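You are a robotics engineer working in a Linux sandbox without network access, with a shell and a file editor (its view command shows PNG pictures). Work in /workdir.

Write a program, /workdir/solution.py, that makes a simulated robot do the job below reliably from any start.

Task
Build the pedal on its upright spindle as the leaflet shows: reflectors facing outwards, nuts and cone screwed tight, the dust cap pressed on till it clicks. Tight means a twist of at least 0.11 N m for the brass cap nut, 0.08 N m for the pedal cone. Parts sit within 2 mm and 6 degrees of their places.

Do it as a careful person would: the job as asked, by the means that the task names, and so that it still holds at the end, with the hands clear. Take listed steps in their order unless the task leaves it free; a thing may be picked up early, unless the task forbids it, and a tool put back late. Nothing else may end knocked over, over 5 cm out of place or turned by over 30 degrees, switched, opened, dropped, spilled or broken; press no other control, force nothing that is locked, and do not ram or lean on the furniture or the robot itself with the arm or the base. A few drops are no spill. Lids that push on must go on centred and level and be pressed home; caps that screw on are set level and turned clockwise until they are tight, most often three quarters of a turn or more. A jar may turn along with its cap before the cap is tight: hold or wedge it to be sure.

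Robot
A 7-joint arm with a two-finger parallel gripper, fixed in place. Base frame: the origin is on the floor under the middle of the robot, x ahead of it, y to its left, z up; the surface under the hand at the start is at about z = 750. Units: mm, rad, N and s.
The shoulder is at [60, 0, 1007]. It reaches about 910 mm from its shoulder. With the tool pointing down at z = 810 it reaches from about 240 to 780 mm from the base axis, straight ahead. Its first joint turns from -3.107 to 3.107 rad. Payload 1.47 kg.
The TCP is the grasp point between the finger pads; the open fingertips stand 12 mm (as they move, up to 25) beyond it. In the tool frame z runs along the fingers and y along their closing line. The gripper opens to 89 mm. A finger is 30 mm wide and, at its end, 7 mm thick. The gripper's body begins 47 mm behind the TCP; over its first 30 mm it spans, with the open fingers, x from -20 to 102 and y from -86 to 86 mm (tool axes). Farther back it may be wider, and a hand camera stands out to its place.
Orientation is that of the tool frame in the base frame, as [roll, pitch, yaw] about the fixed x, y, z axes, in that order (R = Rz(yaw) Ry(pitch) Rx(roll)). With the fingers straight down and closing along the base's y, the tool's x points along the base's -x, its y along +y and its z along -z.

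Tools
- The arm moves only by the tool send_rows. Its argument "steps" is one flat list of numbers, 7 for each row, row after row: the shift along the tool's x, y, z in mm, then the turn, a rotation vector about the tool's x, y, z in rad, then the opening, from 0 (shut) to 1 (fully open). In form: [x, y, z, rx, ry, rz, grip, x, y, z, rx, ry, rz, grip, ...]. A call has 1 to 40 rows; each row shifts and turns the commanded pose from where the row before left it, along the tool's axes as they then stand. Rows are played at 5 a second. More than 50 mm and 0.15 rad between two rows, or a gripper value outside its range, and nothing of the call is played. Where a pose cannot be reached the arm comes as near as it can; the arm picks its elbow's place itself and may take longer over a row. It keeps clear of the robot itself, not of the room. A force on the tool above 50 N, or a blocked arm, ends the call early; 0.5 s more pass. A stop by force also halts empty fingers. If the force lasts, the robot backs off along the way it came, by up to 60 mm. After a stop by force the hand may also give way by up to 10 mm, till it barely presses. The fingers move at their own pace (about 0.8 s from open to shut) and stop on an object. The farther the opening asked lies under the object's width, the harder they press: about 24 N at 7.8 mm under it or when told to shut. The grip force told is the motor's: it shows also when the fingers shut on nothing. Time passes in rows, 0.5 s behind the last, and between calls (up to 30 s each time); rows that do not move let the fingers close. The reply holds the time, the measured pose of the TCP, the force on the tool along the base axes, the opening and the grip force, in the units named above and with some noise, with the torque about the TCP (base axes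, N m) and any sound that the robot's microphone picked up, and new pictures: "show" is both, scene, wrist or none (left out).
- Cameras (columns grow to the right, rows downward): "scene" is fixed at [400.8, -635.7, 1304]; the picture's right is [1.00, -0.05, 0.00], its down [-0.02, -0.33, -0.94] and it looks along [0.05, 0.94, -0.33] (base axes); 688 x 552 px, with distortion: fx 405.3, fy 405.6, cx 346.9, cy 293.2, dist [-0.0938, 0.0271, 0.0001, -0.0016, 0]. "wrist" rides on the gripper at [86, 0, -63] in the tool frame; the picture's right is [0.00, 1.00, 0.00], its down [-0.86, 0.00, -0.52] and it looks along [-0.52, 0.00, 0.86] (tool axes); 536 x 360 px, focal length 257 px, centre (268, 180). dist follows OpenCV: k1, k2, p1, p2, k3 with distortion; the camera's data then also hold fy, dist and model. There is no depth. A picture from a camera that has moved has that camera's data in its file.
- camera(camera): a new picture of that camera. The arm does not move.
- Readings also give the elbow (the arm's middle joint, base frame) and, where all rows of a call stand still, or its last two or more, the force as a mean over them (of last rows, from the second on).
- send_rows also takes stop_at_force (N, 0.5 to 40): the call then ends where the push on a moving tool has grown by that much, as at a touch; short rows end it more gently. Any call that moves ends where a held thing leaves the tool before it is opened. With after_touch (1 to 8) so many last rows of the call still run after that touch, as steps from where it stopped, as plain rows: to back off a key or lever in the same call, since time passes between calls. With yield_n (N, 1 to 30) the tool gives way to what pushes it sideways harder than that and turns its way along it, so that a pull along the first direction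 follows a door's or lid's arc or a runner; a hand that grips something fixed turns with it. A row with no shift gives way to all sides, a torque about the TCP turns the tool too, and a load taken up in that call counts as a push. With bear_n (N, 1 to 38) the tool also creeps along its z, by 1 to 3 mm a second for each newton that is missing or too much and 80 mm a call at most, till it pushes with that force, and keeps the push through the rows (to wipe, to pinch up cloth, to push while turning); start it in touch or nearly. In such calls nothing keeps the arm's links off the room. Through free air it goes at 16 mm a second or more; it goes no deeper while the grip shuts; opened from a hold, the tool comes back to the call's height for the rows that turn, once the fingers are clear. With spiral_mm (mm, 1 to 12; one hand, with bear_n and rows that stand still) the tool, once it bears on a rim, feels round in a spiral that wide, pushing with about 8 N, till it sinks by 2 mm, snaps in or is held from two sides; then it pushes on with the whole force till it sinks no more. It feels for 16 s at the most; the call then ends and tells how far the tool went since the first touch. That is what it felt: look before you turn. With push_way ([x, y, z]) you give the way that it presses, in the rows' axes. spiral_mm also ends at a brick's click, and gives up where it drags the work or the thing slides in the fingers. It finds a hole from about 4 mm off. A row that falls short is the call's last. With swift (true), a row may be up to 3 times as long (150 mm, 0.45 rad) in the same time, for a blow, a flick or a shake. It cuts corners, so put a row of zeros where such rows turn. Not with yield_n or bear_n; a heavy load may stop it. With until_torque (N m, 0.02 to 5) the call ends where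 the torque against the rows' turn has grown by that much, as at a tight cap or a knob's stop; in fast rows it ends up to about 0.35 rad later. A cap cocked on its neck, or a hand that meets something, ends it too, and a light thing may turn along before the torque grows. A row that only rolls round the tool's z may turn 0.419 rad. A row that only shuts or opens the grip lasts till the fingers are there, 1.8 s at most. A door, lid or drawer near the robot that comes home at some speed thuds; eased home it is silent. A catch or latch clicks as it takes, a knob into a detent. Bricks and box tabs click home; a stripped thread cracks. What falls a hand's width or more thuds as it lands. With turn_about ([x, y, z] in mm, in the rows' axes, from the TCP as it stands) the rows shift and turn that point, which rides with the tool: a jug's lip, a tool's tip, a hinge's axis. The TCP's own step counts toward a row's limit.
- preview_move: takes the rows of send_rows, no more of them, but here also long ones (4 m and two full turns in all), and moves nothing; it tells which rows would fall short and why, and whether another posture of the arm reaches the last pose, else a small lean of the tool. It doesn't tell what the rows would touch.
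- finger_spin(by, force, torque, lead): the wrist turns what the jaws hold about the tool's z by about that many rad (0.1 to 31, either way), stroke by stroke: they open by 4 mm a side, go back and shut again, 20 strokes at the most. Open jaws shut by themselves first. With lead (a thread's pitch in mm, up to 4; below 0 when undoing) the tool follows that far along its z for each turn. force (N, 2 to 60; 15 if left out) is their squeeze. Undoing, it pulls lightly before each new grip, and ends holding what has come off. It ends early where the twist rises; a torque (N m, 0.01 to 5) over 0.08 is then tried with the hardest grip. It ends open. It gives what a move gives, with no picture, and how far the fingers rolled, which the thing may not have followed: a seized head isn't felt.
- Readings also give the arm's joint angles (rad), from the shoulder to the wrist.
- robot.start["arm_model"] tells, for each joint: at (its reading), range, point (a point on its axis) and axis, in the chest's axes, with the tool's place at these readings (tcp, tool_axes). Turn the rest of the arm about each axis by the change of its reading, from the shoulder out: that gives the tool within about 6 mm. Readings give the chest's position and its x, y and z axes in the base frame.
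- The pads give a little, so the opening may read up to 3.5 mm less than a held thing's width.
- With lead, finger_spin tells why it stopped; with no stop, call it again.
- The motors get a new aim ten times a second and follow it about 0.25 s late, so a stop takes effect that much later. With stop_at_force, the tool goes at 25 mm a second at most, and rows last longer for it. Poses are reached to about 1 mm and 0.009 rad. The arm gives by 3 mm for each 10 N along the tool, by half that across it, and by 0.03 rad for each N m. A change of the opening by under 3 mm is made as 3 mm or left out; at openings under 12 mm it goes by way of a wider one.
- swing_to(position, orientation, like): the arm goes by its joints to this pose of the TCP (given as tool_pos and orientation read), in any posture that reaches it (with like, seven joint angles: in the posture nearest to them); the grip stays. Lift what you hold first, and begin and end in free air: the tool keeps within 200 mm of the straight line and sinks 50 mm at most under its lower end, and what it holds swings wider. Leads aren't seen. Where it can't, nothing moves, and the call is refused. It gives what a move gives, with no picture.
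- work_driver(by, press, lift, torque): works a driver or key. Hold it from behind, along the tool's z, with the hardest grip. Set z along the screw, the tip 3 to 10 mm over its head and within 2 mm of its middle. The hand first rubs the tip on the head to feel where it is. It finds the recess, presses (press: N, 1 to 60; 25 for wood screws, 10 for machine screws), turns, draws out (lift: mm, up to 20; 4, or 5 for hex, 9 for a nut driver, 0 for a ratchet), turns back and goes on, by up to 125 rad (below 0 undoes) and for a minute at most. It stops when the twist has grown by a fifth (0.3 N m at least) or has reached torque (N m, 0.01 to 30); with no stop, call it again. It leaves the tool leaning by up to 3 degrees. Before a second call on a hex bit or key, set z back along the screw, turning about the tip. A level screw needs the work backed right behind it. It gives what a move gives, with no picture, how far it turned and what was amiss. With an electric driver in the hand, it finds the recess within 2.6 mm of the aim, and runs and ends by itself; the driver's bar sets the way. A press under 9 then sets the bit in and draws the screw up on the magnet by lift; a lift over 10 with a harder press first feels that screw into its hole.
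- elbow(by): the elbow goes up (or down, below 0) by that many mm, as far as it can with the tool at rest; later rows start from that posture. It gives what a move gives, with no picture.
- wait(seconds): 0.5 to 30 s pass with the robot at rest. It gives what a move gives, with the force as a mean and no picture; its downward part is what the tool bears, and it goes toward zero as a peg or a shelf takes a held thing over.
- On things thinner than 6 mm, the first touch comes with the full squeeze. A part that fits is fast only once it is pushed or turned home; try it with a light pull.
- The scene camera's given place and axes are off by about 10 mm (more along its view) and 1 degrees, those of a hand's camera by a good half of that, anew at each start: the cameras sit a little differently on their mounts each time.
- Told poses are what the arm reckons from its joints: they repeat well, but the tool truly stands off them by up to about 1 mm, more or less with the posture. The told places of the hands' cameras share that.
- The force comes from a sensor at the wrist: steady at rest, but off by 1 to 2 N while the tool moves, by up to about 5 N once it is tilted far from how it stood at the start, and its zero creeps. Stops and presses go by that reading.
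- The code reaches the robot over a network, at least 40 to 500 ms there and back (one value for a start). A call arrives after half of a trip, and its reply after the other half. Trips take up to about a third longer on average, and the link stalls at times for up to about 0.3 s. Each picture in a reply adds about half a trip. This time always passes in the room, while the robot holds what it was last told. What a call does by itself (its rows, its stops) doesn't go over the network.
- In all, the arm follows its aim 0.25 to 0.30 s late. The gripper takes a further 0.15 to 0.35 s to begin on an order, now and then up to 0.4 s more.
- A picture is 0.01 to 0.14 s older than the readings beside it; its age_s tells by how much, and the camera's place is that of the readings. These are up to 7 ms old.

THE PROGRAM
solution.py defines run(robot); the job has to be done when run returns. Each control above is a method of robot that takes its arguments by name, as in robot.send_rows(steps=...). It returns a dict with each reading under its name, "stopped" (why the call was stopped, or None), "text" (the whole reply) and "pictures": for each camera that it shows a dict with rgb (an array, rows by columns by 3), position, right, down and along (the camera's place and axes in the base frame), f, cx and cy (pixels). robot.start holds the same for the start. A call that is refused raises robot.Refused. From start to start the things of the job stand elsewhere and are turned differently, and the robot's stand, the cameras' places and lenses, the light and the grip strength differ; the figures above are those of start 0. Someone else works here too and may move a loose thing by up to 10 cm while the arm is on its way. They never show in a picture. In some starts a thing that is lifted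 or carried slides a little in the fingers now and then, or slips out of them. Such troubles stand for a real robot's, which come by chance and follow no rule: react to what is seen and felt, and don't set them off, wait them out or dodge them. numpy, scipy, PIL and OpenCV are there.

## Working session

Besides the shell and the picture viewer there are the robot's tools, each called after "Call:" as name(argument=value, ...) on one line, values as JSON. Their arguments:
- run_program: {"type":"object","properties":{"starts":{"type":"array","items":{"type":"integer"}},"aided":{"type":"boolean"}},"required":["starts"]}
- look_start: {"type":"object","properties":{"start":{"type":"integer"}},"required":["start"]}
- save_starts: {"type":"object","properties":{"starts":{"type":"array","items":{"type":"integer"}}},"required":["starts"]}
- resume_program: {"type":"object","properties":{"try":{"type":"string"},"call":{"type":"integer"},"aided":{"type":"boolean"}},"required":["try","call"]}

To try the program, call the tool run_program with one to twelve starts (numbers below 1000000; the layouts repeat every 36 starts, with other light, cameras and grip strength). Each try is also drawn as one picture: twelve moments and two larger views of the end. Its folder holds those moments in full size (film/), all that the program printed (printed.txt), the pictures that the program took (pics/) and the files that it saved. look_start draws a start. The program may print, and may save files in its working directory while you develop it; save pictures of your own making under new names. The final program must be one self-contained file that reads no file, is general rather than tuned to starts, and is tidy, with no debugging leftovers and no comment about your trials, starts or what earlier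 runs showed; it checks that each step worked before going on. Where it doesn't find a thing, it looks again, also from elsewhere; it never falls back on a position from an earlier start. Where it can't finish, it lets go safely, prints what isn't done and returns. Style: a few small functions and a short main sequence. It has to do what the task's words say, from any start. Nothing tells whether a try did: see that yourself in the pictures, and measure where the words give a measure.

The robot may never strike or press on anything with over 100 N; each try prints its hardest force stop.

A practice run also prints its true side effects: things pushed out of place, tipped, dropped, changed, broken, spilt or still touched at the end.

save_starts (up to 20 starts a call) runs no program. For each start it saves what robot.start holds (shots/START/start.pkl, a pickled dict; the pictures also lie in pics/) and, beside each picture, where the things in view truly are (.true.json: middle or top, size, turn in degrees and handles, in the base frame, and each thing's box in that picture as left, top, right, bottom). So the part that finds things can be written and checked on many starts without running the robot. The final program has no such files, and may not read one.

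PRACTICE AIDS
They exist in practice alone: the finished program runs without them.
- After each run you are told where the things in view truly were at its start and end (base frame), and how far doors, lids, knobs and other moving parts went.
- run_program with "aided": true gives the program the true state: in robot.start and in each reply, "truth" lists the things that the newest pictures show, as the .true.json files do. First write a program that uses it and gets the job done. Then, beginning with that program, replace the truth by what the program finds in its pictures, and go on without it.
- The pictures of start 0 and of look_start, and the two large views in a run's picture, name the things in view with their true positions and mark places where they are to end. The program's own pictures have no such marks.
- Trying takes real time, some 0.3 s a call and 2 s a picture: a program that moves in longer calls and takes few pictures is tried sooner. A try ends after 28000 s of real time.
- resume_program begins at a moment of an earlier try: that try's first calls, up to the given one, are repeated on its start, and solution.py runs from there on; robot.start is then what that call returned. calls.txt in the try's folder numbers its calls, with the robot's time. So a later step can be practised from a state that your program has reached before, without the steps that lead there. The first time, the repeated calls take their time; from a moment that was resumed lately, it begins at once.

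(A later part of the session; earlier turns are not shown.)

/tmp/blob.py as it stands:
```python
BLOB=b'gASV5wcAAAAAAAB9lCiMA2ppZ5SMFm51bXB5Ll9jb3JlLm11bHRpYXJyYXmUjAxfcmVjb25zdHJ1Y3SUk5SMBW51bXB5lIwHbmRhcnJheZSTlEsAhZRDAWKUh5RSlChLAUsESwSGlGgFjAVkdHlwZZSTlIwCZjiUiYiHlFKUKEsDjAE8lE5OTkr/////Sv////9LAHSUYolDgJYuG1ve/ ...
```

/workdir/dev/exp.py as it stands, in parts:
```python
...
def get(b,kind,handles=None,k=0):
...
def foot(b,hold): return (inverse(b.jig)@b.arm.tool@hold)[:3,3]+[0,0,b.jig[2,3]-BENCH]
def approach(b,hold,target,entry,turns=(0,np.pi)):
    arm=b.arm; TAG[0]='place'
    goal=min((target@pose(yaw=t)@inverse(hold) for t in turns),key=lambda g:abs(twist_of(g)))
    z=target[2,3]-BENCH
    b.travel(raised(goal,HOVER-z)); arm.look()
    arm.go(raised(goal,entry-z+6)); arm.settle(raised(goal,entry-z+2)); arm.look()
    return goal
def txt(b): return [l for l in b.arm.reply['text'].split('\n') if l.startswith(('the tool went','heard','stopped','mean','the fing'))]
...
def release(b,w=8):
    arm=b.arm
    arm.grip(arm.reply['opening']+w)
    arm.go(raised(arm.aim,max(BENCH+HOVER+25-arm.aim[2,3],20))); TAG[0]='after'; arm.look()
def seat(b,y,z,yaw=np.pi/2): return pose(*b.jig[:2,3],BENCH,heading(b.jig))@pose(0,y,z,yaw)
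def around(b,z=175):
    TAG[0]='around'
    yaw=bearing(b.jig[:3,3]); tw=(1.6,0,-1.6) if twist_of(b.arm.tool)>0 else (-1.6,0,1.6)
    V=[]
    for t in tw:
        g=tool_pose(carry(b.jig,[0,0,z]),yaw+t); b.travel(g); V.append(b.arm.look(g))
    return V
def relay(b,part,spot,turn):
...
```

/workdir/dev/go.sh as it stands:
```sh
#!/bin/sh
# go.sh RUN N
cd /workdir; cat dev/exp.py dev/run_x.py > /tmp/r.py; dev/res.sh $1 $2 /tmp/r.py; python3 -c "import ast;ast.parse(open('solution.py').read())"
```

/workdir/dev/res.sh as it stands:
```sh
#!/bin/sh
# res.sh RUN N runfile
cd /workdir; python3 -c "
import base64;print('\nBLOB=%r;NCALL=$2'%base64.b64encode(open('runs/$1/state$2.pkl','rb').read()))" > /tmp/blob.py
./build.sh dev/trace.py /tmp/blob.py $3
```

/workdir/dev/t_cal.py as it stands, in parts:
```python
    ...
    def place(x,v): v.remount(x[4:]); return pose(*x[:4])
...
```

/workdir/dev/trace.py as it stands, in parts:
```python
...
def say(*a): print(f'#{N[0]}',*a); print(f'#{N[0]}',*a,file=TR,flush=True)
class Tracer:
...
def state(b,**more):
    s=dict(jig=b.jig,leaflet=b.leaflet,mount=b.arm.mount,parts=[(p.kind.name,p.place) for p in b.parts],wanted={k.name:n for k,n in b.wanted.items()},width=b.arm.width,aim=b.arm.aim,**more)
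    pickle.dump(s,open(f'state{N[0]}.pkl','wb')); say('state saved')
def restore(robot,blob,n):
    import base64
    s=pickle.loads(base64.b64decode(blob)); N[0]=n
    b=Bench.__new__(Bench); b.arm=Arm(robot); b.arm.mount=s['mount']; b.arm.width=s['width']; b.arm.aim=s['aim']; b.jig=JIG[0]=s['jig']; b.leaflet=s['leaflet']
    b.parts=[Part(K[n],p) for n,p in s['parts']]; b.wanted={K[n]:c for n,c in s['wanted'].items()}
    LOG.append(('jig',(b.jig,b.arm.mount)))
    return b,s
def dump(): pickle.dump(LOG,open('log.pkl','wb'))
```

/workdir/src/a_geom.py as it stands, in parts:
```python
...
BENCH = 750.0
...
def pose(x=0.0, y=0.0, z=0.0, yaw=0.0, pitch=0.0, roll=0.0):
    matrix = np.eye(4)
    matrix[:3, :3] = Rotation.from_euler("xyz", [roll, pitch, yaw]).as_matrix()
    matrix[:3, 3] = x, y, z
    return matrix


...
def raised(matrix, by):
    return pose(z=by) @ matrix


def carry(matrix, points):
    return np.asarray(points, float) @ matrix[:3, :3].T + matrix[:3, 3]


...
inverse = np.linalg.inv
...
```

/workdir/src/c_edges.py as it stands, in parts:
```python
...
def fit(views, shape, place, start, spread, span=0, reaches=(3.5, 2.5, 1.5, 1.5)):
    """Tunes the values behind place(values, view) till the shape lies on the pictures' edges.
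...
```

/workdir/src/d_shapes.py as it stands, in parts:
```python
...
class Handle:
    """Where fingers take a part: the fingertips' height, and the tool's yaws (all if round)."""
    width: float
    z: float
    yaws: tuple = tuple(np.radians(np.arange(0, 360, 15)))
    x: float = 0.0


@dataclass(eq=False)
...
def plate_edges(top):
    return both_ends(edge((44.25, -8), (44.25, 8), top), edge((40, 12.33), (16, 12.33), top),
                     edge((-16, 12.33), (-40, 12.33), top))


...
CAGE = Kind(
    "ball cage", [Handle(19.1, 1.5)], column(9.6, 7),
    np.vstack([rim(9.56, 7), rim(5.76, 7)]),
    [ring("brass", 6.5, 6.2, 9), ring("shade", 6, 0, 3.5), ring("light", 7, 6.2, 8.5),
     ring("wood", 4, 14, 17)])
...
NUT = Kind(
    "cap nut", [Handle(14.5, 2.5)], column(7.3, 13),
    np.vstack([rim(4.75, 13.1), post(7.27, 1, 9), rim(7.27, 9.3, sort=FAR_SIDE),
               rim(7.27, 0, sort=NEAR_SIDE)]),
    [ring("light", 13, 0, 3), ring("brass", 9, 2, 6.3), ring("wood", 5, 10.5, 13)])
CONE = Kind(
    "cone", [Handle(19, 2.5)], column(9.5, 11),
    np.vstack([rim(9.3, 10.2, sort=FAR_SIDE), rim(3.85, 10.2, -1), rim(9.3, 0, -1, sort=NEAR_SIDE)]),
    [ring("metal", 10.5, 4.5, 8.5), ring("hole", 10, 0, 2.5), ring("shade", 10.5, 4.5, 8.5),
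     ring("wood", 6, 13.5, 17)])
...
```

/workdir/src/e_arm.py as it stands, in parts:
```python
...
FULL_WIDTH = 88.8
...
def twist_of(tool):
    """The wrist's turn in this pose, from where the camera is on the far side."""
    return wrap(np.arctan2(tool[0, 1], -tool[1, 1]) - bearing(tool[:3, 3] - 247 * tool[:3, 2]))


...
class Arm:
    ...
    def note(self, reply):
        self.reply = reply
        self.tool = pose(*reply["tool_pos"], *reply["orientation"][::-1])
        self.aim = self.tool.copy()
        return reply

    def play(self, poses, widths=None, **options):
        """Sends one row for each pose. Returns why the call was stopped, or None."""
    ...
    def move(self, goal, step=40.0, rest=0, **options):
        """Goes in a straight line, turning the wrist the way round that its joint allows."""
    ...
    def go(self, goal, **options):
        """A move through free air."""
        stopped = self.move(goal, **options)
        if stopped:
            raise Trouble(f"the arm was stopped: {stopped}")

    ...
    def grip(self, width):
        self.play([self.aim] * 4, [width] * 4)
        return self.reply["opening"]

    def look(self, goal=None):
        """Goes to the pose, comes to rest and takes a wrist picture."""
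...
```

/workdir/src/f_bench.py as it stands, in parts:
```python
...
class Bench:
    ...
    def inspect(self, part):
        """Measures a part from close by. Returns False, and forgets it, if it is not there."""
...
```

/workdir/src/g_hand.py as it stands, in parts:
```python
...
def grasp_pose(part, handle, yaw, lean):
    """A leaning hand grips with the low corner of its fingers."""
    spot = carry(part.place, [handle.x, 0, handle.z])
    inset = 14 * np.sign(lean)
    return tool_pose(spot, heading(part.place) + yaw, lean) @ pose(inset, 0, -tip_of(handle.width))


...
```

Call:
resume_program(try="023_start6", call=309)

```text
start 6: the program ran to its end; ended at 769 s after 45 calls; force stops 0; side effects: pedal plate is still touched; picture: runs/024_start6/film.png
truly, at the start (base frame, mm): pedal ball cage middle [359.0, -194.0, 753.0], turned 31.0 degrees; pedal frame middle [353.0, -97.0, 791.0], turned -105.0 degrees; pedal barrel middle [502.0, 226.0, 778.0], turned 173.0 degrees; rubber pedal block middle [494.0, 81.0, 783.0], turned -115.0 degrees; rubber pedal block middle [519.0, 20.0, 783.0], turned -88.0 degrees; pedal end plate middle [436.0, 13.0, 756.0], turned 156.0 degrees; pedal ball cage middle [370.0, -293.0, 753.0], turned 7.0 degrees; brass cap nut middle [462.0, -424.0, 756.0], turned -76.0 degrees; brass cap nut middle [460.0, 124.0, 756.0], turned 80.0 degrees; pedal cone middle [559.0, -113.0, 755.0], turned -148.0 degrees; pedal dust cap middle [337.0, -416.0, 766.0], turned -27.0 degrees; pedal leaflet middle [694.0, -80.0, 883.0], turned -90.0 degrees
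truly, at the end (base frame, mm): pedal ball cage middle [359.0, -194.0, 753.0], turned 31.0 degrees; pedal frame middle [440.0, -80.0, 828.0], turned -89.0 degrees; rubber pedal block middle [441.0, -111.0, 823.0], turned -89.0 degrees; pedal end plate middle [440.0, -80.0, 862.0], turned 91.0 degrees; brass cap nut middle [462.0, -424.0, 756.0], turned -76.0 degrees; brass cap nut middle [460.0, 124.0, 756.0], turned 80.0 degrees; pedal cone middle [559.0, -113.0, 755.0], turned -148.0 degrees; pedal dust cap middle [337.0, -416.0, 766.0], turned -27.0 degrees; pedal leaflet middle [694.0, -80.0, 883.0], turned -90.0 degrees
#316 relay grasp 5.5 -0.35000000000000003 0.7261359777591485
#322 took end plate hold [15.3  -0.03 29.97] opening 24.3 grasp view says [ 0.07 -0.26 -0.02] 0.84
#327 set down True [ 19.22 260.31  -0.09]
#341 took end plate hold [-0.22  0.66 26.6 ] opening 25.1 grasp view says [ 0.61 -0.04  0.  ] 0.69
#343 state saved
#352 state saved
#353 down True [ -0.47  -0.93 119.1 ] [-0.4, -0.2, -0.5] [-0.05, 0.02, 0.0]
#354 down True [ -0.5   -1.03 106.  ] [-1.9, -1.9, 1.0] [-0.08, 0.01, 0.0]
#354 state saved
```

```bash
cd /workdir && python3 - <<'E'
s=open('src/d_shapes.py').read()
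s=s.replace("    x: float = 0.0\n","    x: float = 0.0\n    inset: float = 0.0\n")
s=s.replace('"cap nut", [Handle(14.5, 2.5)]','"cap nut", [Handle(14.5, 2.5, inset=-9), Handle(14.5, 2.5)]')
open('src/d_shapes.py','w').write(s)
s=open('src/g_hand.py').read()
s=s.replace("inset = 14 * np.sign(lean)","inset = 14 * np.sign(lean) if lean else handle.inset")
open('src/g_hand.py','w').write(s)
E
cat >> dev/exp.py <<'E'
def tq(b,hold):
    r=b.arm.reply; F=np.array(r['contact_force']); d=(b.arm.tool-b.arm.tool@hold)[:3,3]/1000
    return round(float(r['ft_torque'][2]+np.cross(d,F)[2]),3)
E
cat > dev/run_x.py <<'E'

def run(robot):
    robot=Tracer(robot); b,s=restore(robot,BLOB,NCALL); arm=b.arm; F=s['F']
    try:
        release(b); V=around(b)
        x,q=fit(V,np.vstack([plate_edges(3.5)]),lambda v,_:seat(b,0,106)@pose(*v),[0,0,0,0],[.3,.3,.5,.05]); say('plate',x,q)
        F=seat(b,0,106)@pose(*x[:2],0,x[3])
        k=int(np.argmax([p.place[1,3] for p in b.parts if p.kind is NUT]))
        hold=get(b,NUT,k=k); state(b,F=F,hold=hold)
        T=F@pose(31,0,3.5,np.pi)
        goal=approach(b,hold,T,119.3,turns=[-0.0]); say('twist',twist_of(goal)); state(b,F=F,hold=hold,goal=goal)
        for k in range(2):
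            st=arm.move(raised(goal,-3),stop_at_force=4,show='wrist'); say('down',bool(st),foot(b,hold),arm.reply['contact_force'],arm.reply['ft_torque'])
        state(b,F=F,hold=hold,goal=goal)
    finally: dump()
E
dev/go.sh 024_start6 354
```

```text
(no output)
```

Call:
resume_program(try="024_start6", call=354)

```text
start 6: the program ran to its end; ended at 834 s after 30 calls; force stops 0; side effects: pedal nut is still touched; picture: runs/025_start6/film.png
truly, at the start (base frame, mm): pedal ball cage middle [359.0, -194.0, 753.0], turned 31.0 degrees; pedal frame middle [353.0, -97.0, 791.0], turned -105.0 degrees; pedal barrel middle [502.0, 226.0, 778.0], turned 173.0 degrees; rubber pedal block middle [494.0, 81.0, 783.0], turned -115.0 degrees; rubber pedal block middle [519.0, 20.0, 783.0], turned -88.0 degrees; pedal end plate middle [436.0, 13.0, 756.0], turned 156.0 degrees; pedal ball cage middle [370.0, -293.0, 753.0], turned 7.0 degrees; brass cap nut middle [462.0, -424.0, 756.0], turned -76.0 degrees; brass cap nut middle [460.0, 124.0, 756.0], turned 80.0 degrees; pedal cone middle [559.0, -113.0, 755.0], turned -148.0 degrees; pedal dust cap middle [337.0, -416.0, 766.0], turned -27.0 degrees; pedal leaflet middle [694.0, -80.0, 883.0], turned -90.0 degrees
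truly, at the end (base frame, mm): pedal ball cage middle [359.0, -194.0, 753.0], turned 31.0 degrees; pedal frame middle [440.0, -79.0, 828.0], turned -90.0 degrees; rubber pedal block middle [440.0, -111.0, 823.0], turned -90.0 degrees; pedal end plate middle [440.0, -80.0, 862.0], turned 90.0 degrees; brass cap nut middle [462.0, -424.0, 756.0], turned -76.0 degrees; brass cap nut middle [440.0, -48.0, 871.0], turned -21.0 degrees; pedal cone middle [559.0, -113.0, 755.0], turned -148.0 degrees; pedal dust cap middle [337.0, -416.0, 766.0], turned -27.0 degrees; pedal leaflet middle [694.0, -80.0, 883.0], turned -90.0 degrees
#363 plate [ 0.27  0.04 -0.75  0.02] 0.7808764940239044
#375 took cap nut hold [ 8.72  0.63 27.47] opening 14.0 grasp view says [ 0.71 -0.14 -0.  ] 0.74
#377 state saved
#382 twist -1.4454544461859868
#382 state saved
#383 down True [ -0.78  30.51 115.72] [-0.4, -1.2, -3.1] [-0.12, -0.03, 0.0]
#384 down True [ -0.05  30.93 114.51] [-0.5, 0.3, 0.6] [-0.08, -0.02, -0.01]
#384 state saved
```

```bash
cd /workdir && cat >> dev/exp.py <<'E'
def spun(tool,axis,by,sink=0.):
    return pose(*axis[:2],-sink,by)@pose(*-axis[:2])@tool
def stroke(b,axis,by,sink=0.,step=0.14,**k):
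    arm=b.arm; n=int(abs(by)/step)+1
    return arm.play([spun(arm.aim,axis,by*i/n,sink*i/n) for i in range(1,n+1)],**k)
E
cat > dev/run_x.py <<'E'

def run(robot):
    robot=Tracer(robot); b,s=restore(robot,BLOB,NCALL); arm=b.arm; F=s['F']; hold=s['hold']
    try:
        axis=(arm.tool@hold)[:3,3]
        for k in range(7):
            st=stroke(b,axis,-0.9 if k==0 else -1.8,bear_n=3,until_torque=0.12)
            say('stroke',foot(b,hold),round(twist_of(arm.tool),2),arm.reply['contact_force'],tq(b,hold),arm.reply['opening'],txt(b))
            if st and 'torque' in st: break
            arm.grip(19); stroke(b,axis,-0.55-twist_of(arm.tool)); arm.grip(4.5)
        arm.look(); state(b,F=F,hold=hold)
    finally: dump()
E
dev/go.sh 025_start6 384
```

```text
(no output)
```

Call:
resume_program(try="025_start6", call=384)

```text
start 6: the program ran to its end; ended at 917 s after 29 calls; force stops 0; side effects: pedal plate is still touched; pedal nut is still touched; picture: runs/026_start6/film.png
truly, at the start (base frame, mm): pedal ball cage middle [359.0, -194.0, 753.0], turned 31.0 degrees; pedal frame middle [353.0, -97.0, 791.0], turned -105.0 degrees; pedal barrel middle [502.0, 226.0, 778.0], turned 173.0 degrees; rubber pedal block middle [494.0, 81.0, 783.0], turned -115.0 degrees; rubber pedal block middle [519.0, 20.0, 783.0], turned -88.0 degrees; pedal end plate middle [436.0, 13.0, 756.0], turned 156.0 degrees; pedal ball cage middle [370.0, -293.0, 753.0], turned 7.0 degrees; brass cap nut middle [462.0, -424.0, 756.0], turned -76.0 degrees; brass cap nut middle [460.0, 124.0, 756.0], turned 80.0 degrees; pedal cone middle [559.0, -113.0, 755.0], turned -148.0 degrees; pedal dust cap middle [337.0, -416.0, 766.0], turned -27.0 degrees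; pedal leaflet middle [694.0, -80.0, 883.0], turned -90.0 degrees
truly, at the end (base frame, mm): pedal ball cage middle [359.0, -194.0, 753.0], turned 31.0 degrees; pedal frame middle [440.0, -80.0, 828.0], turned -90.0 degrees; pedal barrel middle [440.0, -80.0, 828.0], turned 120.0 degrees; rubber pedal block middle [440.0, -49.0, 823.0], turned 91.0 degrees; rubber pedal block middle [441.0, -111.0, 823.0], turned -89.0 degrees; pedal end plate middle [440.0, -80.0, 862.0], turned 91.0 degrees; brass cap nut middle [462.0, -424.0, 756.0], turned -76.0 degrees; brass cap nut middle [440.0, -49.0, 870.0], turned 38.0 degrees; pedal cone middle [559.0, -113.0, 755.0], turned -148.0 degrees; pedal dust cap middle [337.0, -416.0, 766.0], turned -27.0 degrees; pedal leaflet middle [694.0, -80.0, 883.0], turned -90.0 degrees
#385 stroke [  0.1   30.92 114.23] -2.34 [-2.8, -1.9, 2.9] 0.013 14.0 []
#389 stroke [  0.75  31.18 112.93] -2.35 [-0.9, -0.3, 3.0] 0.013 14.3 []
#393 stroke [  0.74  31.13 111.24] -2.35 [-1.3, 1.1, 5.8] 0.035 14.9 []
#397 stroke [  0.9   30.82 109.83] -2.34 [-0.7, 1.9, 2.6] 0.017 14.9 []
#401 stroke [  0.65  30.7  107.93] -2.35 [-0.1, 1.9, 2.9] 0.024 13.5 []
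#405 stroke [  0.94  31.39 107.33] -2.36 [-0.2, 1.3, 3.6] 0.02 14.9 []
#409 stroke [  0.98  31.36 107.24] -2.34 [0.7, 1.0, 2.8] 0.083 14.9 []
#413 state saved
```

```bash
cd /workdir && cat >> dev/exp.py <<'E'
def arc(tool,axis,by,sink=0.,step=0.14):
    n=int(abs(by)/step)+1
    return [spun(tool,axis,by*i/n,sink*i/n) for i in range(1,n+1)]
def regrip(b,start,axis,opening,shut):
    arm=b.arm
    by=twist_of(start)-twist_of(arm.aim)
    P=arc(spun(start,axis,-by),axis,by)
    return arm.play([arm.aim]+P+[start,start],[opening]*(len(P)+2)+[shut])
E
cat > dev/run_x.py <<'E'

def run(robot):
    robot=Tracer(robot); b,s=restore(robot,BLOB,NCALL); arm=b.arm; F=s['F']; hold=s['hold']
    try:
        axis=(arm.tool@hold)[:3,3]
        start=spun(arm.tool,axis,1.05); start[2,3]=b.jig[2,3]*0+BENCH+112.5+25
        st=stroke(b,axis,-1.05,bear_n=3,until_torque=0.12)
        for k in range(32):
            regrip(b,start,axis,19.5,4.5)
            st=stroke(b,axis,-2.1,0.27,until_torque=0.08)
            say('stroke',k,round(twist_of(arm.tool),2),arm.reply['contact_force'],tq(b,hold),arm.reply['opening'],txt(b))
            if st: break
        arm.look(); state(b,F=F,hold=hold,axis=axis,start=start)
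    finally: dump()
E
dev/go.sh 025_start6 384
```

```text
(no output)
```

Call:
resume_program(try="025_start6", call=384)

```text
start 6: the program ran to its end; ended at 1026 s after 38 calls; force stops 0; side effects: pedal nut is still touched; picture: runs/027_start6/film.png
truly, at the start (base frame, mm): pedal ball cage middle [359.0, -194.0, 753.0], turned 31.0 degrees; pedal frame middle [353.0, -97.0, 791.0], turned -105.0 degrees; pedal barrel middle [502.0, 226.0, 778.0], turned 173.0 degrees; rubber pedal block middle [494.0, 81.0, 783.0], turned -115.0 degrees; rubber pedal block middle [519.0, 20.0, 783.0], turned -88.0 degrees; pedal end plate middle [436.0, 13.0, 756.0], turned 156.0 degrees; pedal ball cage middle [370.0, -293.0, 753.0], turned 7.0 degrees; brass cap nut middle [462.0, -424.0, 756.0], turned -76.0 degrees; brass cap nut middle [460.0, 124.0, 756.0], turned 80.0 degrees; pedal cone middle [559.0, -113.0, 755.0], turned -148.0 degrees; pedal dust cap middle [337.0, -416.0, 766.0], turned -27.0 degrees; pedal leaflet middle [694.0, -80.0, 883.0], turned -90.0 degrees
truly, at the end (base frame, mm): pedal ball cage middle [359.0, -194.0, 753.0], turned 31.0 degrees; pedal frame middle [440.0, -80.0, 828.0], turned -90.0 degrees; rubber pedal block middle [440.0, -112.0, 823.0], turned -90.0 degrees; pedal end plate middle [440.0, -80.0, 862.0], turned 90.0 degrees; brass cap nut middle [462.0, -424.0, 756.0], turned -76.0 degrees; brass cap nut middle [440.0, -49.0, 866.0], turned -20.0 degrees; pedal cone middle [559.0, -113.0, 755.0], turned -148.0 degrees; pedal dust cap middle [337.0, -416.0, 766.0], turned -27.0 degrees; pedal leaflet middle [694.0, -80.0, 883.0], turned -90.0 degrees
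#387 stroke 0 -2.47 [-0.4, 0.3, 0.1] 0.004 14.9 []
#389 stroke 1 -2.47 [-0.5, 0.7, 0.0] 0.007 14.9 []
#391 stroke 2 -2.47 [-1.0, 1.7, 0.1] 0.007 14.0 []
#393 stroke 3 -2.48 [0.1, -0.1, -0.1] 0.009 14.9 []
#395 stroke 4 -2.48 [-0.2, 0.5, 0.1] -0.005 14.9 []
#397 stroke 5 -2.48 [-0.7, 1.0, 0.2] -0.009 14.0 []
#399 stroke 6 -2.48 [-0.5, 0.9, 0.3] -0.001 14.9 []
#401 stroke 7 -2.48 [-0.1, 0.5, 3.2] 0.014 14.9 []
#403 stroke 8 -2.48 [-0.1, 1.3, 0.3] 0.01 14.0 []
#405 stroke 9 -2.48 [-0.6, 0.9, 0.4] -0.011 14.9 []
#407 stroke 10 -2.48 [-1.3, 1.2, 0.2] -0.015 14.9 []
#409 stroke 11 -2.47 [-2.3, 2.9, 0.0] 0.002 14.0 []
#411 stroke 12 -2.49 [0.7, -1.7, 0.2] 0.004 14.9 []
#413 stroke 13 -2.49 [-0.8, 0.6, 0.3] 0.028 14.9 []
#415 stroke 14 -2.48 [-0.1, 1.0, 0.1] 0.008 14.0 []
#417 stroke 15 -2.49 [-0.9, 1.9, 0.1] 0.018 14.9 []
#419 stroke 16 -2.49 [-0.1, -0.8, 0.3] 0.004 14.9 []
#421 stroke 17 -1.42 [-0.6, 0.7, 0.1] -0.005 14.0 ['stopped in row 9: the torque grew by the amount asked; the commanded pose is now the measured one']
#422 state saved
```

```bash
cd /workdir && sed -i 's|f"t{r\[.clock.\]}"|f"t{r['"'"'clock'"'"']} r{time.time()-T0:.0f}"|; s|^LOG=\[\];|T0=time.time(); LOG=[];|' dev/trace.py && grep -n "T0" dev/trace.py | cut -c1-200 && cat > dev/run_x.py <<'E'

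def run(robot):
    robot=Tracer(robot); b,s=restore(robot,BLOB,NCALL); arm=b.arm; F=s['F']; hold=s['hold']; axis=s['axis']
    try:
        for k in range(22):
            stroke(b,axis,-0.04 if k<14 else -0.08)
            say(k,round(twist_of(arm.tool),3),arm.reply['contact_force'],arm.reply['ft_torque'][2],tq(b,hold),arm.reply['opening'],txt(b))
        arm.look()
    finally: dump()
E
dev/go.sh 027_start6 422
```

```text
4:T0=time.time(); LOG=[]; TAG=['find']; TR=open('trace.txt','w'); N=[0]; JIG=[np.eye(4)]
17:            print(N[0],name[:5],len(k.get('steps',[]))//7,o or '',f"t{r['clock']} r{time.time()-T0:.0f}",T[:3,3].round(1),f'y{heading(T):.2f}','F',(JIG[0][:3,:3].T@r['contact_force']).round(1),'Tz'
```

Call:
resume_program(try="027_start6", call=422)

```text
start 6: the program ran to its end; ended at 1053 s after 23 calls; force stops 0; side effects: pedal nut is still touched; picture: runs/028_start6/film.png
truly, at the start (base frame, mm): pedal ball cage middle [359.0, -194.0, 753.0], turned 31.0 degrees; pedal frame middle [353.0, -97.0, 791.0], turned -105.0 degrees; pedal barrel middle [502.0, 226.0, 778.0], turned 173.0 degrees; rubber pedal block middle [494.0, 81.0, 783.0], turned -115.0 degrees; rubber pedal block middle [519.0, 20.0, 783.0], turned -88.0 degrees; pedal end plate middle [436.0, 13.0, 756.0], turned 156.0 degrees; pedal ball cage middle [370.0, -293.0, 753.0], turned 7.0 degrees; brass cap nut middle [462.0, -424.0, 756.0], turned -76.0 degrees; brass cap nut middle [460.0, 124.0, 756.0], turned 80.0 degrees; pedal cone middle [559.0, -113.0, 755.0], turned -148.0 degrees; pedal dust cap middle [337.0, -416.0, 766.0], turned -27.0 degrees; pedal leaflet middle [694.0, -80.0, 883.0], turned -90.0 degrees
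truly, at the end (base frame, mm): pedal ball cage middle [359.0, -194.0, 753.0], turned 31.0 degrees; pedal frame middle [440.0, -80.0, 827.0], turned -90.0 degrees; pedal barrel middle [440.0, -80.0, 827.0], turned 120.0 degrees; rubber pedal block middle [440.0, -48.0, 823.0], turned 90.0 degrees; rubber pedal block middle [440.0, -111.0, 823.0], turned -90.0 degrees; pedal end plate middle [440.0, -80.0, 862.0], turned 90.0 degrees; brass cap nut middle [462.0, -424.0, 756.0], turned -76.0 degrees; brass cap nut middle [440.0, -49.0, 866.0], turned -51.0 degrees; pedal cone middle [559.0, -113.0, 755.0], turned -148.0 degrees; pedal dust cap middle [337.0, -416.0, 766.0], turned -27.0 degrees; pedal leaflet middle [694.0, -80.0, 883.0], turned -90.0 degrees
#423 0 -1.451 [0.2, 1.0, 0.2] 0.06 0.058 14.0 []
#424 1 -1.489 [0.4, 1.0, 0.2] 0.07 0.067 14.0 []
#425 2 -1.531 [0.5, 0.9, 0.2] 0.07 0.066 14.0 []
#426 3 -1.568 [0.6, 1.1, -0.1] 0.09 0.086 14.0 []
#427 4 -1.603 [0.7, 1.0, 0.2] 0.08 0.075 14.0 []
#428 5 -1.642 [1.0, 0.9, 0.0] 0.1 0.093 14.0 []
#429 6 -1.685 [1.1, 0.9, -0.1] 0.11 0.103 14.0 []
#430 7 -1.728 [1.4, 0.9, 0.3] 0.11 0.1 14.0 []
#431 8 -1.763 [1.3, 0.8, 0.1] 0.11 0.102 14.0 []
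#432 9 -1.809 [1.5, 0.7, -0.1] 0.13 0.12 14.0 []
#433 10 -1.848 [1.5, 0.5, 0.1] 0.14 0.13 14.0 []
#434 11 -1.885 [1.2, 0.6, -0.1] 0.16 0.153 14.0 []
#435 12 -1.924 [1.3, 0.5, 0.1] 0.16 0.152 14.0 []
#436 13 -1.966 [1.2, 0.4, 0.0] 0.19 0.183 14.0 []
#437 14 -2.038 [2.8, -0.2, 0.2] 0.25 0.229 14.3 []
#438 15 -2.118 [2.1, 0.3, 0.0] 0.2 0.187 14.3 []
#439 16 -2.196 [1.0, -0.4, 0.3] 0.15 0.141 14.9 []
#440 17 -2.275 [2.6, 1.1, 0.1] 0.15 0.142 14.9 []
#441 18 -2.354 [2.0, 1.0, 0.0] 0.12 0.117 14.9 []
#442 19 -2.439 [2.2, -0.6, 0.0] 0.09 0.075 14.9 []
#443 20 -2.519 [1.1, -0.3, 0.1] 0.06 0.053 14.9 []
#444 21 -2.595 [-0.1, 0.2, 0.2] 0.01 0.012 14.3 []
```

```bash
cd /workdir; cut -c1-60 runs/028_start6/trace.txt | grep send | sed -n '1p;2p;10p;22p'
```

```text
423 send_ 1  t1027.1 r455 [ -0.   39.2 138.1] y-1.56 F [0.2 
424 send_ 1  t1028.2 r459 [  0.1  39.2 138.1] y-1.60 F [0.4 
432 send_ 1  t1037.6 r491 [  2.7  39.  138. ] y-1.92 F [ 1.5
444 send_ 1  t1051.7 r538 [  7.6  34.5 138.1] y-2.72 F [-0.1
```

```bash
cd /workdir; for d in runs/015* runs/016* runs/017* runs/02[1-8]*; do echo $d $(stat -c '%y' $d/solution.py $d/log.pkl $d/film.png | cut -c12-19) $(ls -l --time-style=full-iso $d/pics | sed -n '2p;$p' | awk '{print substr($7,1,8)}') $(tail -1 $d/calls.txt); done
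```

```text
runs/015_start110 01:24:21 01:25:05 00:00:00 00:00:00 00:00:00 28 54.9 s send_rows
runs/015_start111 01:24:32 01:25:20 00:00:00 00:00:00 00:00:00 28 66.2 s send_rows
runs/015_start119 01:24:23 01:25:15 00:00:00 00:00:00 00:00:00 29 64.4 s send_rows
runs/015_start123 01:24:23 01:25:06 00:00:00 00:00:00 00:00:00 26 54.4 s swing_to
runs/015_start125 01:24:36 01:25:32 00:00:00 00:00:00 00:00:00 31 73.0 s swing_to
runs/015_start128 01:24:23 01:25:16 00:00:00 00:00:00 00:00:00 31 71.1 s send_rows
runs/016_start146 01:29:14 01:31:30 00:00:00 00:00:00 00:00:00 106 194.0 s send_rows
runs/016_start159 01:29:15 01:31:28 00:00:00 00:00:00 00:00:00 107 196.6 s send_rows
runs/016_start161 01:29:15 01:31:21 00:00:00 00:00:00 00:00:00 104 183.2 s send_rows
runs/016_start179 01:29:15 01:31:48 00:00:00 00:00:00 00:00:00 109 229.4 s send_rows
runs/017_start6 01:35:30 01:39:20 00:00:00 00:00:00 00:00:00 144 316.5 s send_rows
runs/021_start6 01:50:09 01:51:39 00:00:00 00:00:00 00:00:00 279 579.4 s send_rows
runs/022_start6 01:53:02 01:54:24 00:00:00 00:00:00 00:00:00 246 522.4 s send_rows
runs/023_start6 01:55:23 01:58:38 00:00:00 00:00:00 00:00:00 323 696.3 s send_rows
runs/024_start6 02:00:09 02:03:28 00:00:00 00:00:00 00:00:00 354 768.5 s send_rows
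runs/025_start6 02:05:06 02:07:29 00:00:00 00:00:00 00:00:00 384 833.5 s send_rows
runs/026_start6 02:08:54 02:14:13 00:00:00 00:00:00 00:00:00 413 917.1 s send_rows
runs/027_start6 02:16:19 02:24:10 00:00:00 00:00:00 00:00:00 422 1025.7 s send_rows
runs/028_start6 02:25:51 02:34:56 00:00:00 00:00:00 00:00:00 445 1053.0 s send_rows
```

```bash
cd /workdir && cat >> dev/exp.py <<'E'
def roll(b,axis,by,widths=None,pre=0,post=0,step=0.4,**k):
    arm=b.arm; n=int(abs(by)/step)+1
    pivot=carry(inverse(arm.aim),[*axis[:2],arm.aim[2,3]])
    turns=[0]*pre+[-by/n]*n+[0]*post; widths=widths or [arm.width]*len(turns)
    steps=[x for t,w in zip(turns,widths) for x in (0,0,0,0,0,float(t),w/FULL_WIDTH)]
    aim=spun(arm.aim,axis,by); arm.width=widths[-1]
    r=arm.note(arm.robot.send_rows(steps=steps,turn_about=pivot.tolist(),**k))
    if not r['stopped']: arm.aim=aim
    return r['stopped']
def torque(b,axis):
    r=b.arm.reply; d=(b.arm.tool[:3,3]-axis)/1000
    return round(float(r['ft_torque'][2]+np.cross(d,r['contact_force'])[2]),3)
def screw(b,hold,width,tipz,half,need):
    arm=b.arm; axis=(arm.tool@hold)[:3,3]
    start=spun(arm.tool,axis,half); start[2,3]=BENCH+tipz+25
    stroke(b,axis,-half,bear_n=3,until_torque=0.12); say('first',foot(b,hold))
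    arm.grip(width+5); arm.go(spun(start,axis,-2*half)); 
    for k in range(32):
        by=twist_of(start)-twist_of(arm.aim); n=int(abs(by)/.4)+1
        roll(b,axis,by,[width+5]*(n+2)+[width-10],1,2)
        st=roll(b,axis,-2*half,until_torque=0.06)
        say('stroke',k,round(twist_of(arm.tool),2),arm.reply['contact_force'],torque(b,axis),arm.reply['opening'],bool(st))
        if st: break
    tighten(b,axis,start,width,half,need)
def tighten(b,axis,start,width,half,need):
    arm=b.arm
    by=twist_of(start)-twist_of(arm.aim); n=int(abs(by)/.4)+1
    roll(b,axis,by,[width+5]*(n+2)+[width-10],1,2); T=[]
    for k in range(25):
        roll(b,axis,-0.07); T.append(torque(b,axis))
        if T[-1]>need: break
    say('tighten',T,txt(b))
E
cat > dev/run_x.py <<'E'

def run(robot):
    robot=Tracer(robot); b,s=restore(robot,BLOB,NCALL); arm=b.arm; F=s['F']; hold=s['hold']; axis=s['axis']
    try:
        tighten(b,axis,s['start'],14.5,1.05,0.15); release(b,5)
        hold=get(b,NUT)
        goal=approach(b,hold,F@pose(-31,0,3.5),119.3,turns=[-0.0]); say('twist',twist_of(goal))
        for k in range(2):
            st=arm.move(raised(goal,-3),stop_at_force=4); say('down',bool(st),foot(b,hold),arm.reply['contact_force'])
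        state(b,F=F,hold=hold,goal=goal)
        screw(b,hold,14.5,112.5,0.9,0.15); release(b,5); state(b,F=F)
        around(b)
        hold=get(b,CAGE); goal=approach(b,hold,seat(b,0,114.8),133,turns=(np.pi/2,-np.pi/2)); state(b,F=F,hold=hold,goal=goal)
        for k in range(2):
            st=arm.move(raised(goal,-3),stop_at_force=5,show='wrist'); say('down',bool(st),foot(b,hold),arm.reply['contact_force'])
        state(b,F=F,hold=hold,goal=goal)
    finally: dump()
E
dev/go.sh 027_start6 422
```

```text
(no output)
```

Call:
resume_program(try="027_start6", call=422)

```text
start 6: the program crashed; ended at 1026 s after 1 calls; force stops 0; side effects: pedal nut is still touched; picture: runs/029_start6/film.png
truly, at the start (base frame, mm): pedal ball cage middle [359.0, -194.0, 753.0], turned 31.0 degrees; pedal frame middle [353.0, -97.0, 791.0], turned -105.0 degrees; pedal barrel middle [502.0, 226.0, 778.0], turned 173.0 degrees; rubber pedal block middle [494.0, 81.0, 783.0], turned -115.0 degrees; rubber pedal block middle [519.0, 20.0, 783.0], turned -88.0 degrees; pedal end plate middle [436.0, 13.0, 756.0], turned 156.0 degrees; pedal ball cage middle [370.0, -293.0, 753.0], turned 7.0 degrees; brass cap nut middle [462.0, -424.0, 756.0], turned -76.0 degrees; brass cap nut middle [460.0, 124.0, 756.0], turned 80.0 degrees; pedal cone middle [559.0, -113.0, 755.0], turned -148.0 degrees; pedal dust cap middle [337.0, -416.0, 766.0], turned -27.0 degrees; pedal leaflet middle [694.0, -80.0, 883.0], turned -90.0 degrees
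truly, at the end (base frame, mm): pedal ball cage middle [359.0, -194.0, 753.0], turned 31.0 degrees; pedal frame middle [440.0, -80.0, 828.0], turned -90.0 degrees; rubber pedal block middle [440.0, -112.0, 823.0], turned -90.0 degrees; pedal end plate middle [440.0, -80.0, 862.0], turned 90.0 degrees; brass cap nut middle [462.0, -424.0, 756.0], turned -76.0 degrees; brass cap nut middle [440.0, -49.0, 866.0], turned -20.0 degrees; pedal cone middle [559.0, -113.0, 755.0], turned -148.0 degrees; pedal dust cap middle [337.0, -416.0, 766.0], turned -27.0 degrees; pedal leaflet middle [694.0, -80.0, 883.0], turned -90.0 degrees
Traceback (most recent call last):
  File "solution.py", line 1006, in run
    tighten(b,axis,s['start'],14.5,1.05,0.15); release(b,5)
    ~~~~~~~^^^^^^^^^^^^^^^^^^^^^^^^^^^^^^^^^^
  File "solution.py", line 997, in tighten
    roll(b,axis,by,[width+5]*(n+2)+[width-10],1,2); T=[]
    ~~~~^^^^^^^^^^^^^^^^^^^^^^^^^^^^^^^^^^^^^^^^^^
  File "solution.py", line 976, in roll
    r=arm.note(arm.robot.send_rows(steps=steps,turn_about=pivot.tolist(),**k))
               ~~~~~~~~~~~~~~~~~~~^^^^^^^^^^^^^^^^^^^^^^^^^^^^^^^^^^^^^^^^^^^
  File "solution.py", line 877, in call
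    r=getattr(s._r,name)(**k); N[0]+=1
Refused: row 2 steps farther than a row can; nothing moved
```

```bash
cd /workdir && python3 - <<'E'
s=open('dev/exp.py').read()
old=s[s.index("def roll(b"):s.index("def torque(b")]
new='''def roll(b,axis,by,widths=None,pre=0,post=0,step=0.4,**k):
    arm=b.arm; P=arc(arm.aim,axis,by,0,step)
    return arm.play([arm.aim]*pre+P+[P[-1]]*post,widths,**k,**(dict(swift=True) if abs(by)>.14 else {}))
'''
open('dev/exp.py','w').write(s.replace(old,new))
E
dev/go.sh 027_start6 422
```

```text
(no output)
```

Call:
resume_program(try="027_start6", call=422)

```text
start 6: the program ran to its end; ended at 1283 s after 134 calls; force stops 0; side effects: pedal cage is still touched; picture: runs/030_start6/film.png
truly, at the start (base frame, mm): pedal ball cage middle [359.0, -194.0, 753.0], turned 31.0 degrees; pedal frame middle [353.0, -97.0, 791.0], turned -105.0 degrees; pedal barrel middle [502.0, 226.0, 778.0], turned 173.0 degrees; rubber pedal block middle [494.0, 81.0, 783.0], turned -115.0 degrees; rubber pedal block middle [519.0, 20.0, 783.0], turned -88.0 degrees; pedal end plate middle [436.0, 13.0, 756.0], turned 156.0 degrees; pedal ball cage middle [370.0, -293.0, 753.0], turned 7.0 degrees; brass cap nut middle [462.0, -424.0, 756.0], turned -76.0 degrees; brass cap nut middle [460.0, 124.0, 756.0], turned 80.0 degrees; pedal cone middle [559.0, -113.0, 755.0], turned -148.0 degrees; pedal dust cap middle [337.0, -416.0, 766.0], turned -27.0 degrees; pedal leaflet middle [694.0, -80.0, 883.0], turned -90.0 degrees
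truly, at the end (base frame, mm): pedal ball cage middle [441.0, -80.0, 873.0], turned 61.0 degrees; pedal frame middle [440.0, -80.0, 827.0], turned -89.0 degrees; pedal barrel middle [440.0, -80.0, 827.0], turned 121.0 degrees; rubber pedal block middle [439.0, -48.0, 823.0], turned 91.0 degrees; rubber pedal block middle [440.0, -111.0, 823.0], turned -89.0 degrees; pedal end plate middle [440.0, -80.0, 862.0], turned 91.0 degrees; brass cap nut middle [441.0, -111.0, 869.0], turned 111.0 degrees; brass cap nut middle [439.0, -49.0, 866.0], turned -44.0 degrees; pedal cone middle [559.0, -113.0, 755.0], turned -148.0 degrees; pedal dust cap middle [337.0, -416.0, 766.0], turned -27.0 degrees; pedal leaflet middle [694.0, -80.0, 883.0], turned -90.0 degrees
#434 tighten [0.036, 0.02, -0.014, 0.052, 0.07, 0.077, 0.07, 0.095, 0.122, 0.143, 0.161] []
#452 took cap nut hold [ 8.91  0.14 27.73] opening 14.3 grasp view says [0.93 0.19 0.  ] 0.65
#467 twist 1.8952176569143164
#468 down True [  1.51 -30.95 118.79] [-0.5, 1.3, 0.2]
#469 down True [  1.05 -30.85 118.79] [-0.4, 1.3, 0.0]
#469 state saved
#470 first [  0.75 -30.93 116.76]
#474 stroke 0 0.98 [-4.4, -1.2, 1.4] 0.001 14.0 False
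#476 stroke 1 0.98 [-2.0, -2.0, 0.1] -0.016 14.3 False
#478 stroke 2 0.98 [-3.6, -3.1, 0.5] 0.004 14.9 False
#480 stroke 3 0.98 [-3.6, -3.3, 0.1] 0.007 14.3 False
#482 stroke 4 0.98 [-5.1, -4.2, 1.0] 0.003 14.0 False
#484 stroke 5 0.98 [-3.4, -3.2, 0.9] 0.015 14.0 False
#486 stroke 6 0.97 [-4.0, -3.2, 0.9] 0.002 14.0 False
#488 stroke 7 0.98 [-2.9, -3.2, 0.3] 0.0 14.0 False
#490 stroke 8 0.98 [-2.4, -2.6, 0.1] 0.008 14.0 False
#492 stroke 9 2.37 [-1.2, 1.0, 0.8] -0.008 14.9 True
#518 tighten [0.018, 0.013, 0.011, 0.018, 0.029, 0.022, 0.017, 0.003, 0.005, 0.02, 0.019, 0.004, 0.017, 0.005, -0.003, -0.01, 0.005, 0.0, 0.005, -0.004, 0.008, 0.004, -0.002, 0.009, 0.001] []
#521 state saved
#540 took ball cage hold [-0.07  0.36 26.8 ] opening 19.2 grasp view says [ 1.14  0.11 -0.  ] 0.97
#554 state saved
#555 down True [  0.29  -0.36 120.  ] [-0.4, 1.2, -0.3]
#556 down True [  0.49  -0.46 119.7 ] [-0.7, 1.1, -0.4]
#556 state saved
```

```bash
cd /workdir && cat >> dev/exp.py <<'E'
def poke(b,hold,goal,entered,force=5):
    arm=b.arm; out=[]
    for k in range(30):
        off=0.42*np.sqrt(k)*np.array([np.cos(2.4*k),np.sin(2.4*k)])
        up=pose(*off)@raised(goal,(arm.tool-goal)[2,3]+2.5)
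        n=int((up-goal)[2,3]/40)+1
        st=arm.play([up,up]+[raised(up,-((up-goal)[2,3]+3)*(i+1)/n) for i in range(n)],stop_at_force=force)
        out.append(foot(b,hold).round(1).tolist())
        if foot(b,hold)[2]<entered: break
    say('pokes',out,arm.reply['contact_force'])
E
cat > dev/run_x.py <<'E'

def run(robot):
    robot=Tracer(robot); b,s=restore(robot,BLOB,NCALL); arm=b.arm; F=s['F']; hold=s['hold']; goal=s['goal']
    try:
        poke(b,hold,goal,118.8); arm.look(); release(b,5); around(b); state(b,F=F)
        hold=get(b,CONE,[Handle(19,3.5)]); goal=approach(b,hold,seat(b,0,122),133,turns=(np.pi/2,-np.pi/2,0,np.pi)); state(b,F=F,hold=hold,goal=goal)
        poke(b,hold,goal,131); arm.look(); state(b,F=F,hold=hold,goal=goal)
        screw(b,hold,19,126.5,1.3,0.12); arm.look(); release(b,5); around(b); state(b,F=F)
    finally: dump()
E
dev/go.sh 030_start6 556; grep send runs/030_start6/trace.txt | awk '{print $1,$0}' | grep -o "^[0-9]* \|t[0-9.]* r[0-9]*" | paste - - | sed -n '1p;12p;47p;70p;96p;134p'
```

```text
423 	t1029.1 r12
434 	t1041.9 r56
472 	t1116.5 r127
495 	t1180.4 r269
521 	t1212.2 r344
```

Call:
resume_program(try="030_start6", call=556)

```text
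start 6: the program crashed; ended at 1324 s after 20 calls; force stops 0; side effects: none; picture: runs/031_start6/film.png
truly, at the start (base frame, mm): pedal ball cage middle [359.0, -194.0, 753.0], turned 31.0 degrees; pedal frame middle [353.0, -97.0, 791.0], turned -105.0 degrees; pedal barrel middle [502.0, 226.0, 778.0], turned 173.0 degrees; rubber pedal block middle [494.0, 81.0, 783.0], turned -115.0 degrees; rubber pedal block middle [519.0, 20.0, 783.0], turned -88.0 degrees; pedal end plate middle [436.0, 13.0, 756.0], turned 156.0 degrees; pedal ball cage middle [370.0, -293.0, 753.0], turned 7.0 degrees; brass cap nut middle [462.0, -424.0, 756.0], turned -76.0 degrees; brass cap nut middle [460.0, 124.0, 756.0], turned 80.0 degrees; pedal cone middle [559.0, -113.0, 755.0], turned -148.0 degrees; pedal dust cap middle [337.0, -416.0, 766.0], turned -27.0 degrees; pedal leaflet middle [694.0, -80.0, 883.0], turned -90.0 degrees
truly, at the end (base frame, mm): pedal ball cage middle [440.0, -80.0, 868.0], turned 61.0 degrees; pedal frame middle [440.0, -80.0, 827.0], turned -89.0 degrees; pedal barrel middle [440.0, -80.0, 827.0], turned 121.0 degrees; rubber pedal block middle [439.0, -48.0, 823.0], turned 91.0 degrees; rubber pedal block middle [440.0, -111.0, 823.0], turned -89.0 degrees; pedal end plate middle [440.0, -80.0, 862.0], turned 91.0 degrees; brass cap nut middle [441.0, -111.0, 869.0], turned 111.0 degrees; brass cap nut middle [440.0, -49.0, 866.0], turned -44.0 degrees; pedal cone middle [559.0, -113.0, 755.0], turned -148.0 degrees; pedal dust cap middle [337.0, -416.0, 766.0], turned -27.0 degrees; pedal leaflet middle [694.0, -80.0, 883.0], turned -90.0 degrees
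#557 pokes [[0.1, -0.4, 116.5]] [-0.5, 1.1, -0.2]
#567 state saved
Traceback (most recent call last):
  File "solution.py", line 1011, in run
    hold=get(b,CONE,[Handle(19,3.5)]); goal=approach(b,hold,seat(b,0,122),133,turns=(np.pi/2,-np.pi/2,0,np.pi)); state(b,F=F,hold=hold,goal=goal)
  File "solution.py", line 907, in get
    if len(kind.turns)==1: part.place=pose(*part.place[:3,3],heading(g.tool))
                                                                     ^^^^^^
AttributeError: 'NoneType' object has no attribute 'tool'
```

```bash
cd /workdir && cat > dev/run_x.py <<'E'

def run(robot):
    robot=Tracer(robot); b,s=restore(robot,BLOB,NCALL); arm=b.arm; F=s['F']
    try:
        p=[p for p in b.parts if p.kind is CONE][0]; b.inspect(p)
        relay(b,p,(20,-200),0)
        hold=get(b,CONE,[Handle(19,3.5)]); goal=approach(b,hold,seat(b,0,122),133,turns=(np.pi/2,-np.pi/2,0,np.pi)); state(b,F=F,hold=hold,goal=goal)
        poke(b,hold,goal,131); arm.look(); state(b,F=F,hold=hold,goal=goal)
        screw(b,hold,19,126.5,1.3,0.12); arm.look(); release(b,5); around(b); state(b,F=F)
    finally: dump()
E
dev/go.sh 031_start6 567
```

```text
(no output)
```

Call:
resume_program(try="031_start6", call=567)

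```text
start 6: the program ran to its end; ended at 1675 s after 154 calls; force stops 0; side effects: none; picture: runs/032_start6/film.png
truly, at the start (base frame, mm): pedal ball cage middle [359.0, -194.0, 753.0], turned 31.0 degrees; pedal frame middle [353.0, -97.0, 791.0], turned -105.0 degrees; pedal barrel middle [502.0, 226.0, 778.0], turned 173.0 degrees; rubber pedal block middle [494.0, 81.0, 783.0], turned -115.0 degrees; rubber pedal block middle [519.0, 20.0, 783.0], turned -88.0 degrees; pedal end plate middle [436.0, 13.0, 756.0], turned 156.0 degrees; pedal ball cage middle [370.0, -293.0, 753.0], turned 7.0 degrees; brass cap nut middle [462.0, -424.0, 756.0], turned -76.0 degrees; brass cap nut middle [460.0, 124.0, 756.0], turned 80.0 degrees; pedal cone middle [559.0, -113.0, 755.0], turned -148.0 degrees; pedal dust cap middle [337.0, -416.0, 766.0], turned -27.0 degrees; pedal leaflet middle [694.0, -80.0, 883.0], turned -90.0 degrees
truly, at the end (base frame, mm): pedal ball cage middle [440.0, -80.0, 868.0], turned 10.0 degrees; pedal frame middle [440.0, -80.0, 827.0], turned -89.0 degrees; rubber pedal block middle [439.0, -48.0, 823.0], turned 91.0 degrees; rubber pedal block middle [440.0, -111.0, 823.0], turned -90.0 degrees; pedal end plate middle [440.0, -80.0, 862.0], turned 91.0 degrees; brass cap nut middle [440.0, -111.0, 869.0], turned 111.0 degrees; brass cap nut middle [440.0, -49.0, 866.0], turned -44.0 degrees; pedal cone middle [450.0, -336.0, 755.0], turned -157.0 degrees; pedal dust cap middle [337.0, -416.0, 766.0], turned -27.0 degrees; pedal leaflet middle [694.0, -80.0, 883.0], turned -90.0 degrees
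#576 relay grasp 2.5 0.19999999999999998 -1.1601030182767404
#583 took cone hold [-14.37  -0.14  27.36] opening 18.1 grasp view says [0.84 0.21 0.17] 0.46
#590 set down True [  20.05 -199.57    0.02]
#605 took cone hold [-0.22  0.3  27.8 ] opening 8.9 grasp view says [ 0.23 -0.16 -0.  ] 0.0
#614 state saved
#615 pokes [[0.1, -0.0, 119.2]] [-0.5, 0.8, 0.5]
#616 state saved
#617 first [ -0.09   0.03 119.  ]
#621 stroke 0 -1.09 [-0.7, 0.9, 0.2] 0.01 9.7 False
#623 stroke 1 -1.1 [-0.7, 1.1, 0.1] 0.01 9.7 False
#625 stroke 2 -1.09 [-0.7, 0.8, 0.0] -0.0 9.2 False
#627 stroke 3 -1.09 [-0.9, 1.0, 0.2] 0.01 8.9 False
#629 stroke 4 -1.1 [-0.8, 1.1, 0.1] -0.001 10.0 False
#631 stroke 5 -1.1 [-0.7, 1.2, 0.1] -0.001 10.0 False
#633 stroke 6 -1.09 [-1.1, 1.0, 0.1] 0.018 10.0 False
#635 stroke 7 -1.09 [-0.9, 1.3, 0.0] 0.018 9.7 False
#637 stroke 8 -1.09 [-0.4, 1.3, -0.1] 0.019 9.7 False
#639 stroke 9 -1.1 [-0.5, 1.3, 0.1] 0.019 9.2 False
#641 stroke 10 -1.09 [-1.1, 0.2, 0.2] 0.019 8.9 False
#643 stroke 11 -1.1 [-0.7, 1.2, 0.1] 0.02 9.2 False
#645 stroke 12 -1.1 [-0.5, 1.3, 0.0] 0.01 8.9 False
#647 stroke 13 -1.1 [-0.4, 1.2, 0.0] 0.02 9.2 False
#649 stroke 14 -1.09 [-0.5, 1.2, 0.2] 0.02 8.9 False
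#651 stroke 15 -1.1 [-0.6, 1.3, 0.1] 0.02 9.7 False
#653 stroke 16 -1.1 [-0.6, 1.3, 0.1] 0.02 9.7 False
#655 stroke 17 -1.09 [-1.0, 1.4, 0.0] 0.02 9.2 False
#657 stroke 18 -1.09 [-0.9, 1.2, -0.3] -0.001 8.9 False
#659 stroke 19 -1.09 [-0.6, 1.3, 0.1] 0.0 10.0 False
#661 stroke 20 -1.09 [-0.8, 1.5, 0.1] 0.01 10.0 False
#663 stroke 21 -1.09 [-0.7, 1.2, 0.2] 0.01 10.0 False
#665 stroke 22 -1.09 [-0.7, 1.2, -0.3] 0.01 9.7 False
#667 stroke 23 -1.09 [-0.7, 1.2, -0.2] 0.01 9.7 False
#669 stroke 24 -1.09 [-0.7, 1.0, 0.0] 0.01 9.7 False
#671 stroke 25 -1.09 [-0.9, 1.0, -0.1] 0.009 9.2 False
#673 stroke 26 -1.09 [-1.0, 1.1, 0.0] -0.001 8.4 False
#675 stroke 27 -1.09 [-1.0, 1.1, -0.1] 0.009 8.9 False
#677 stroke 28 -1.09 [-0.9, 1.4, 0.1] -0.0 9.7 False
#679 stroke 29 -1.09 [-0.7, 1.1, -0.2] -0.001 9.2 False
#681 stroke 30 -1.09 [-0.7, 1.1, 0.0] 0.009 8.9 False
#683 stroke 31 -1.09 [-1.0, 1.2, -0.1] 0.008 9.7 False
#709 tighten [0.021, 0.011, 0.001, 0.011, 0.012, 0.002, 0.002, 0.023, 0.012, 0.012, 0.012, 0.022, 0.012, 0.012, 0.01, 0.01, 0.01, 0.011, 0.0, 0.02, 0.019, 0.009, 0.019, 0.009, 0.009] []
#721 state saved
```

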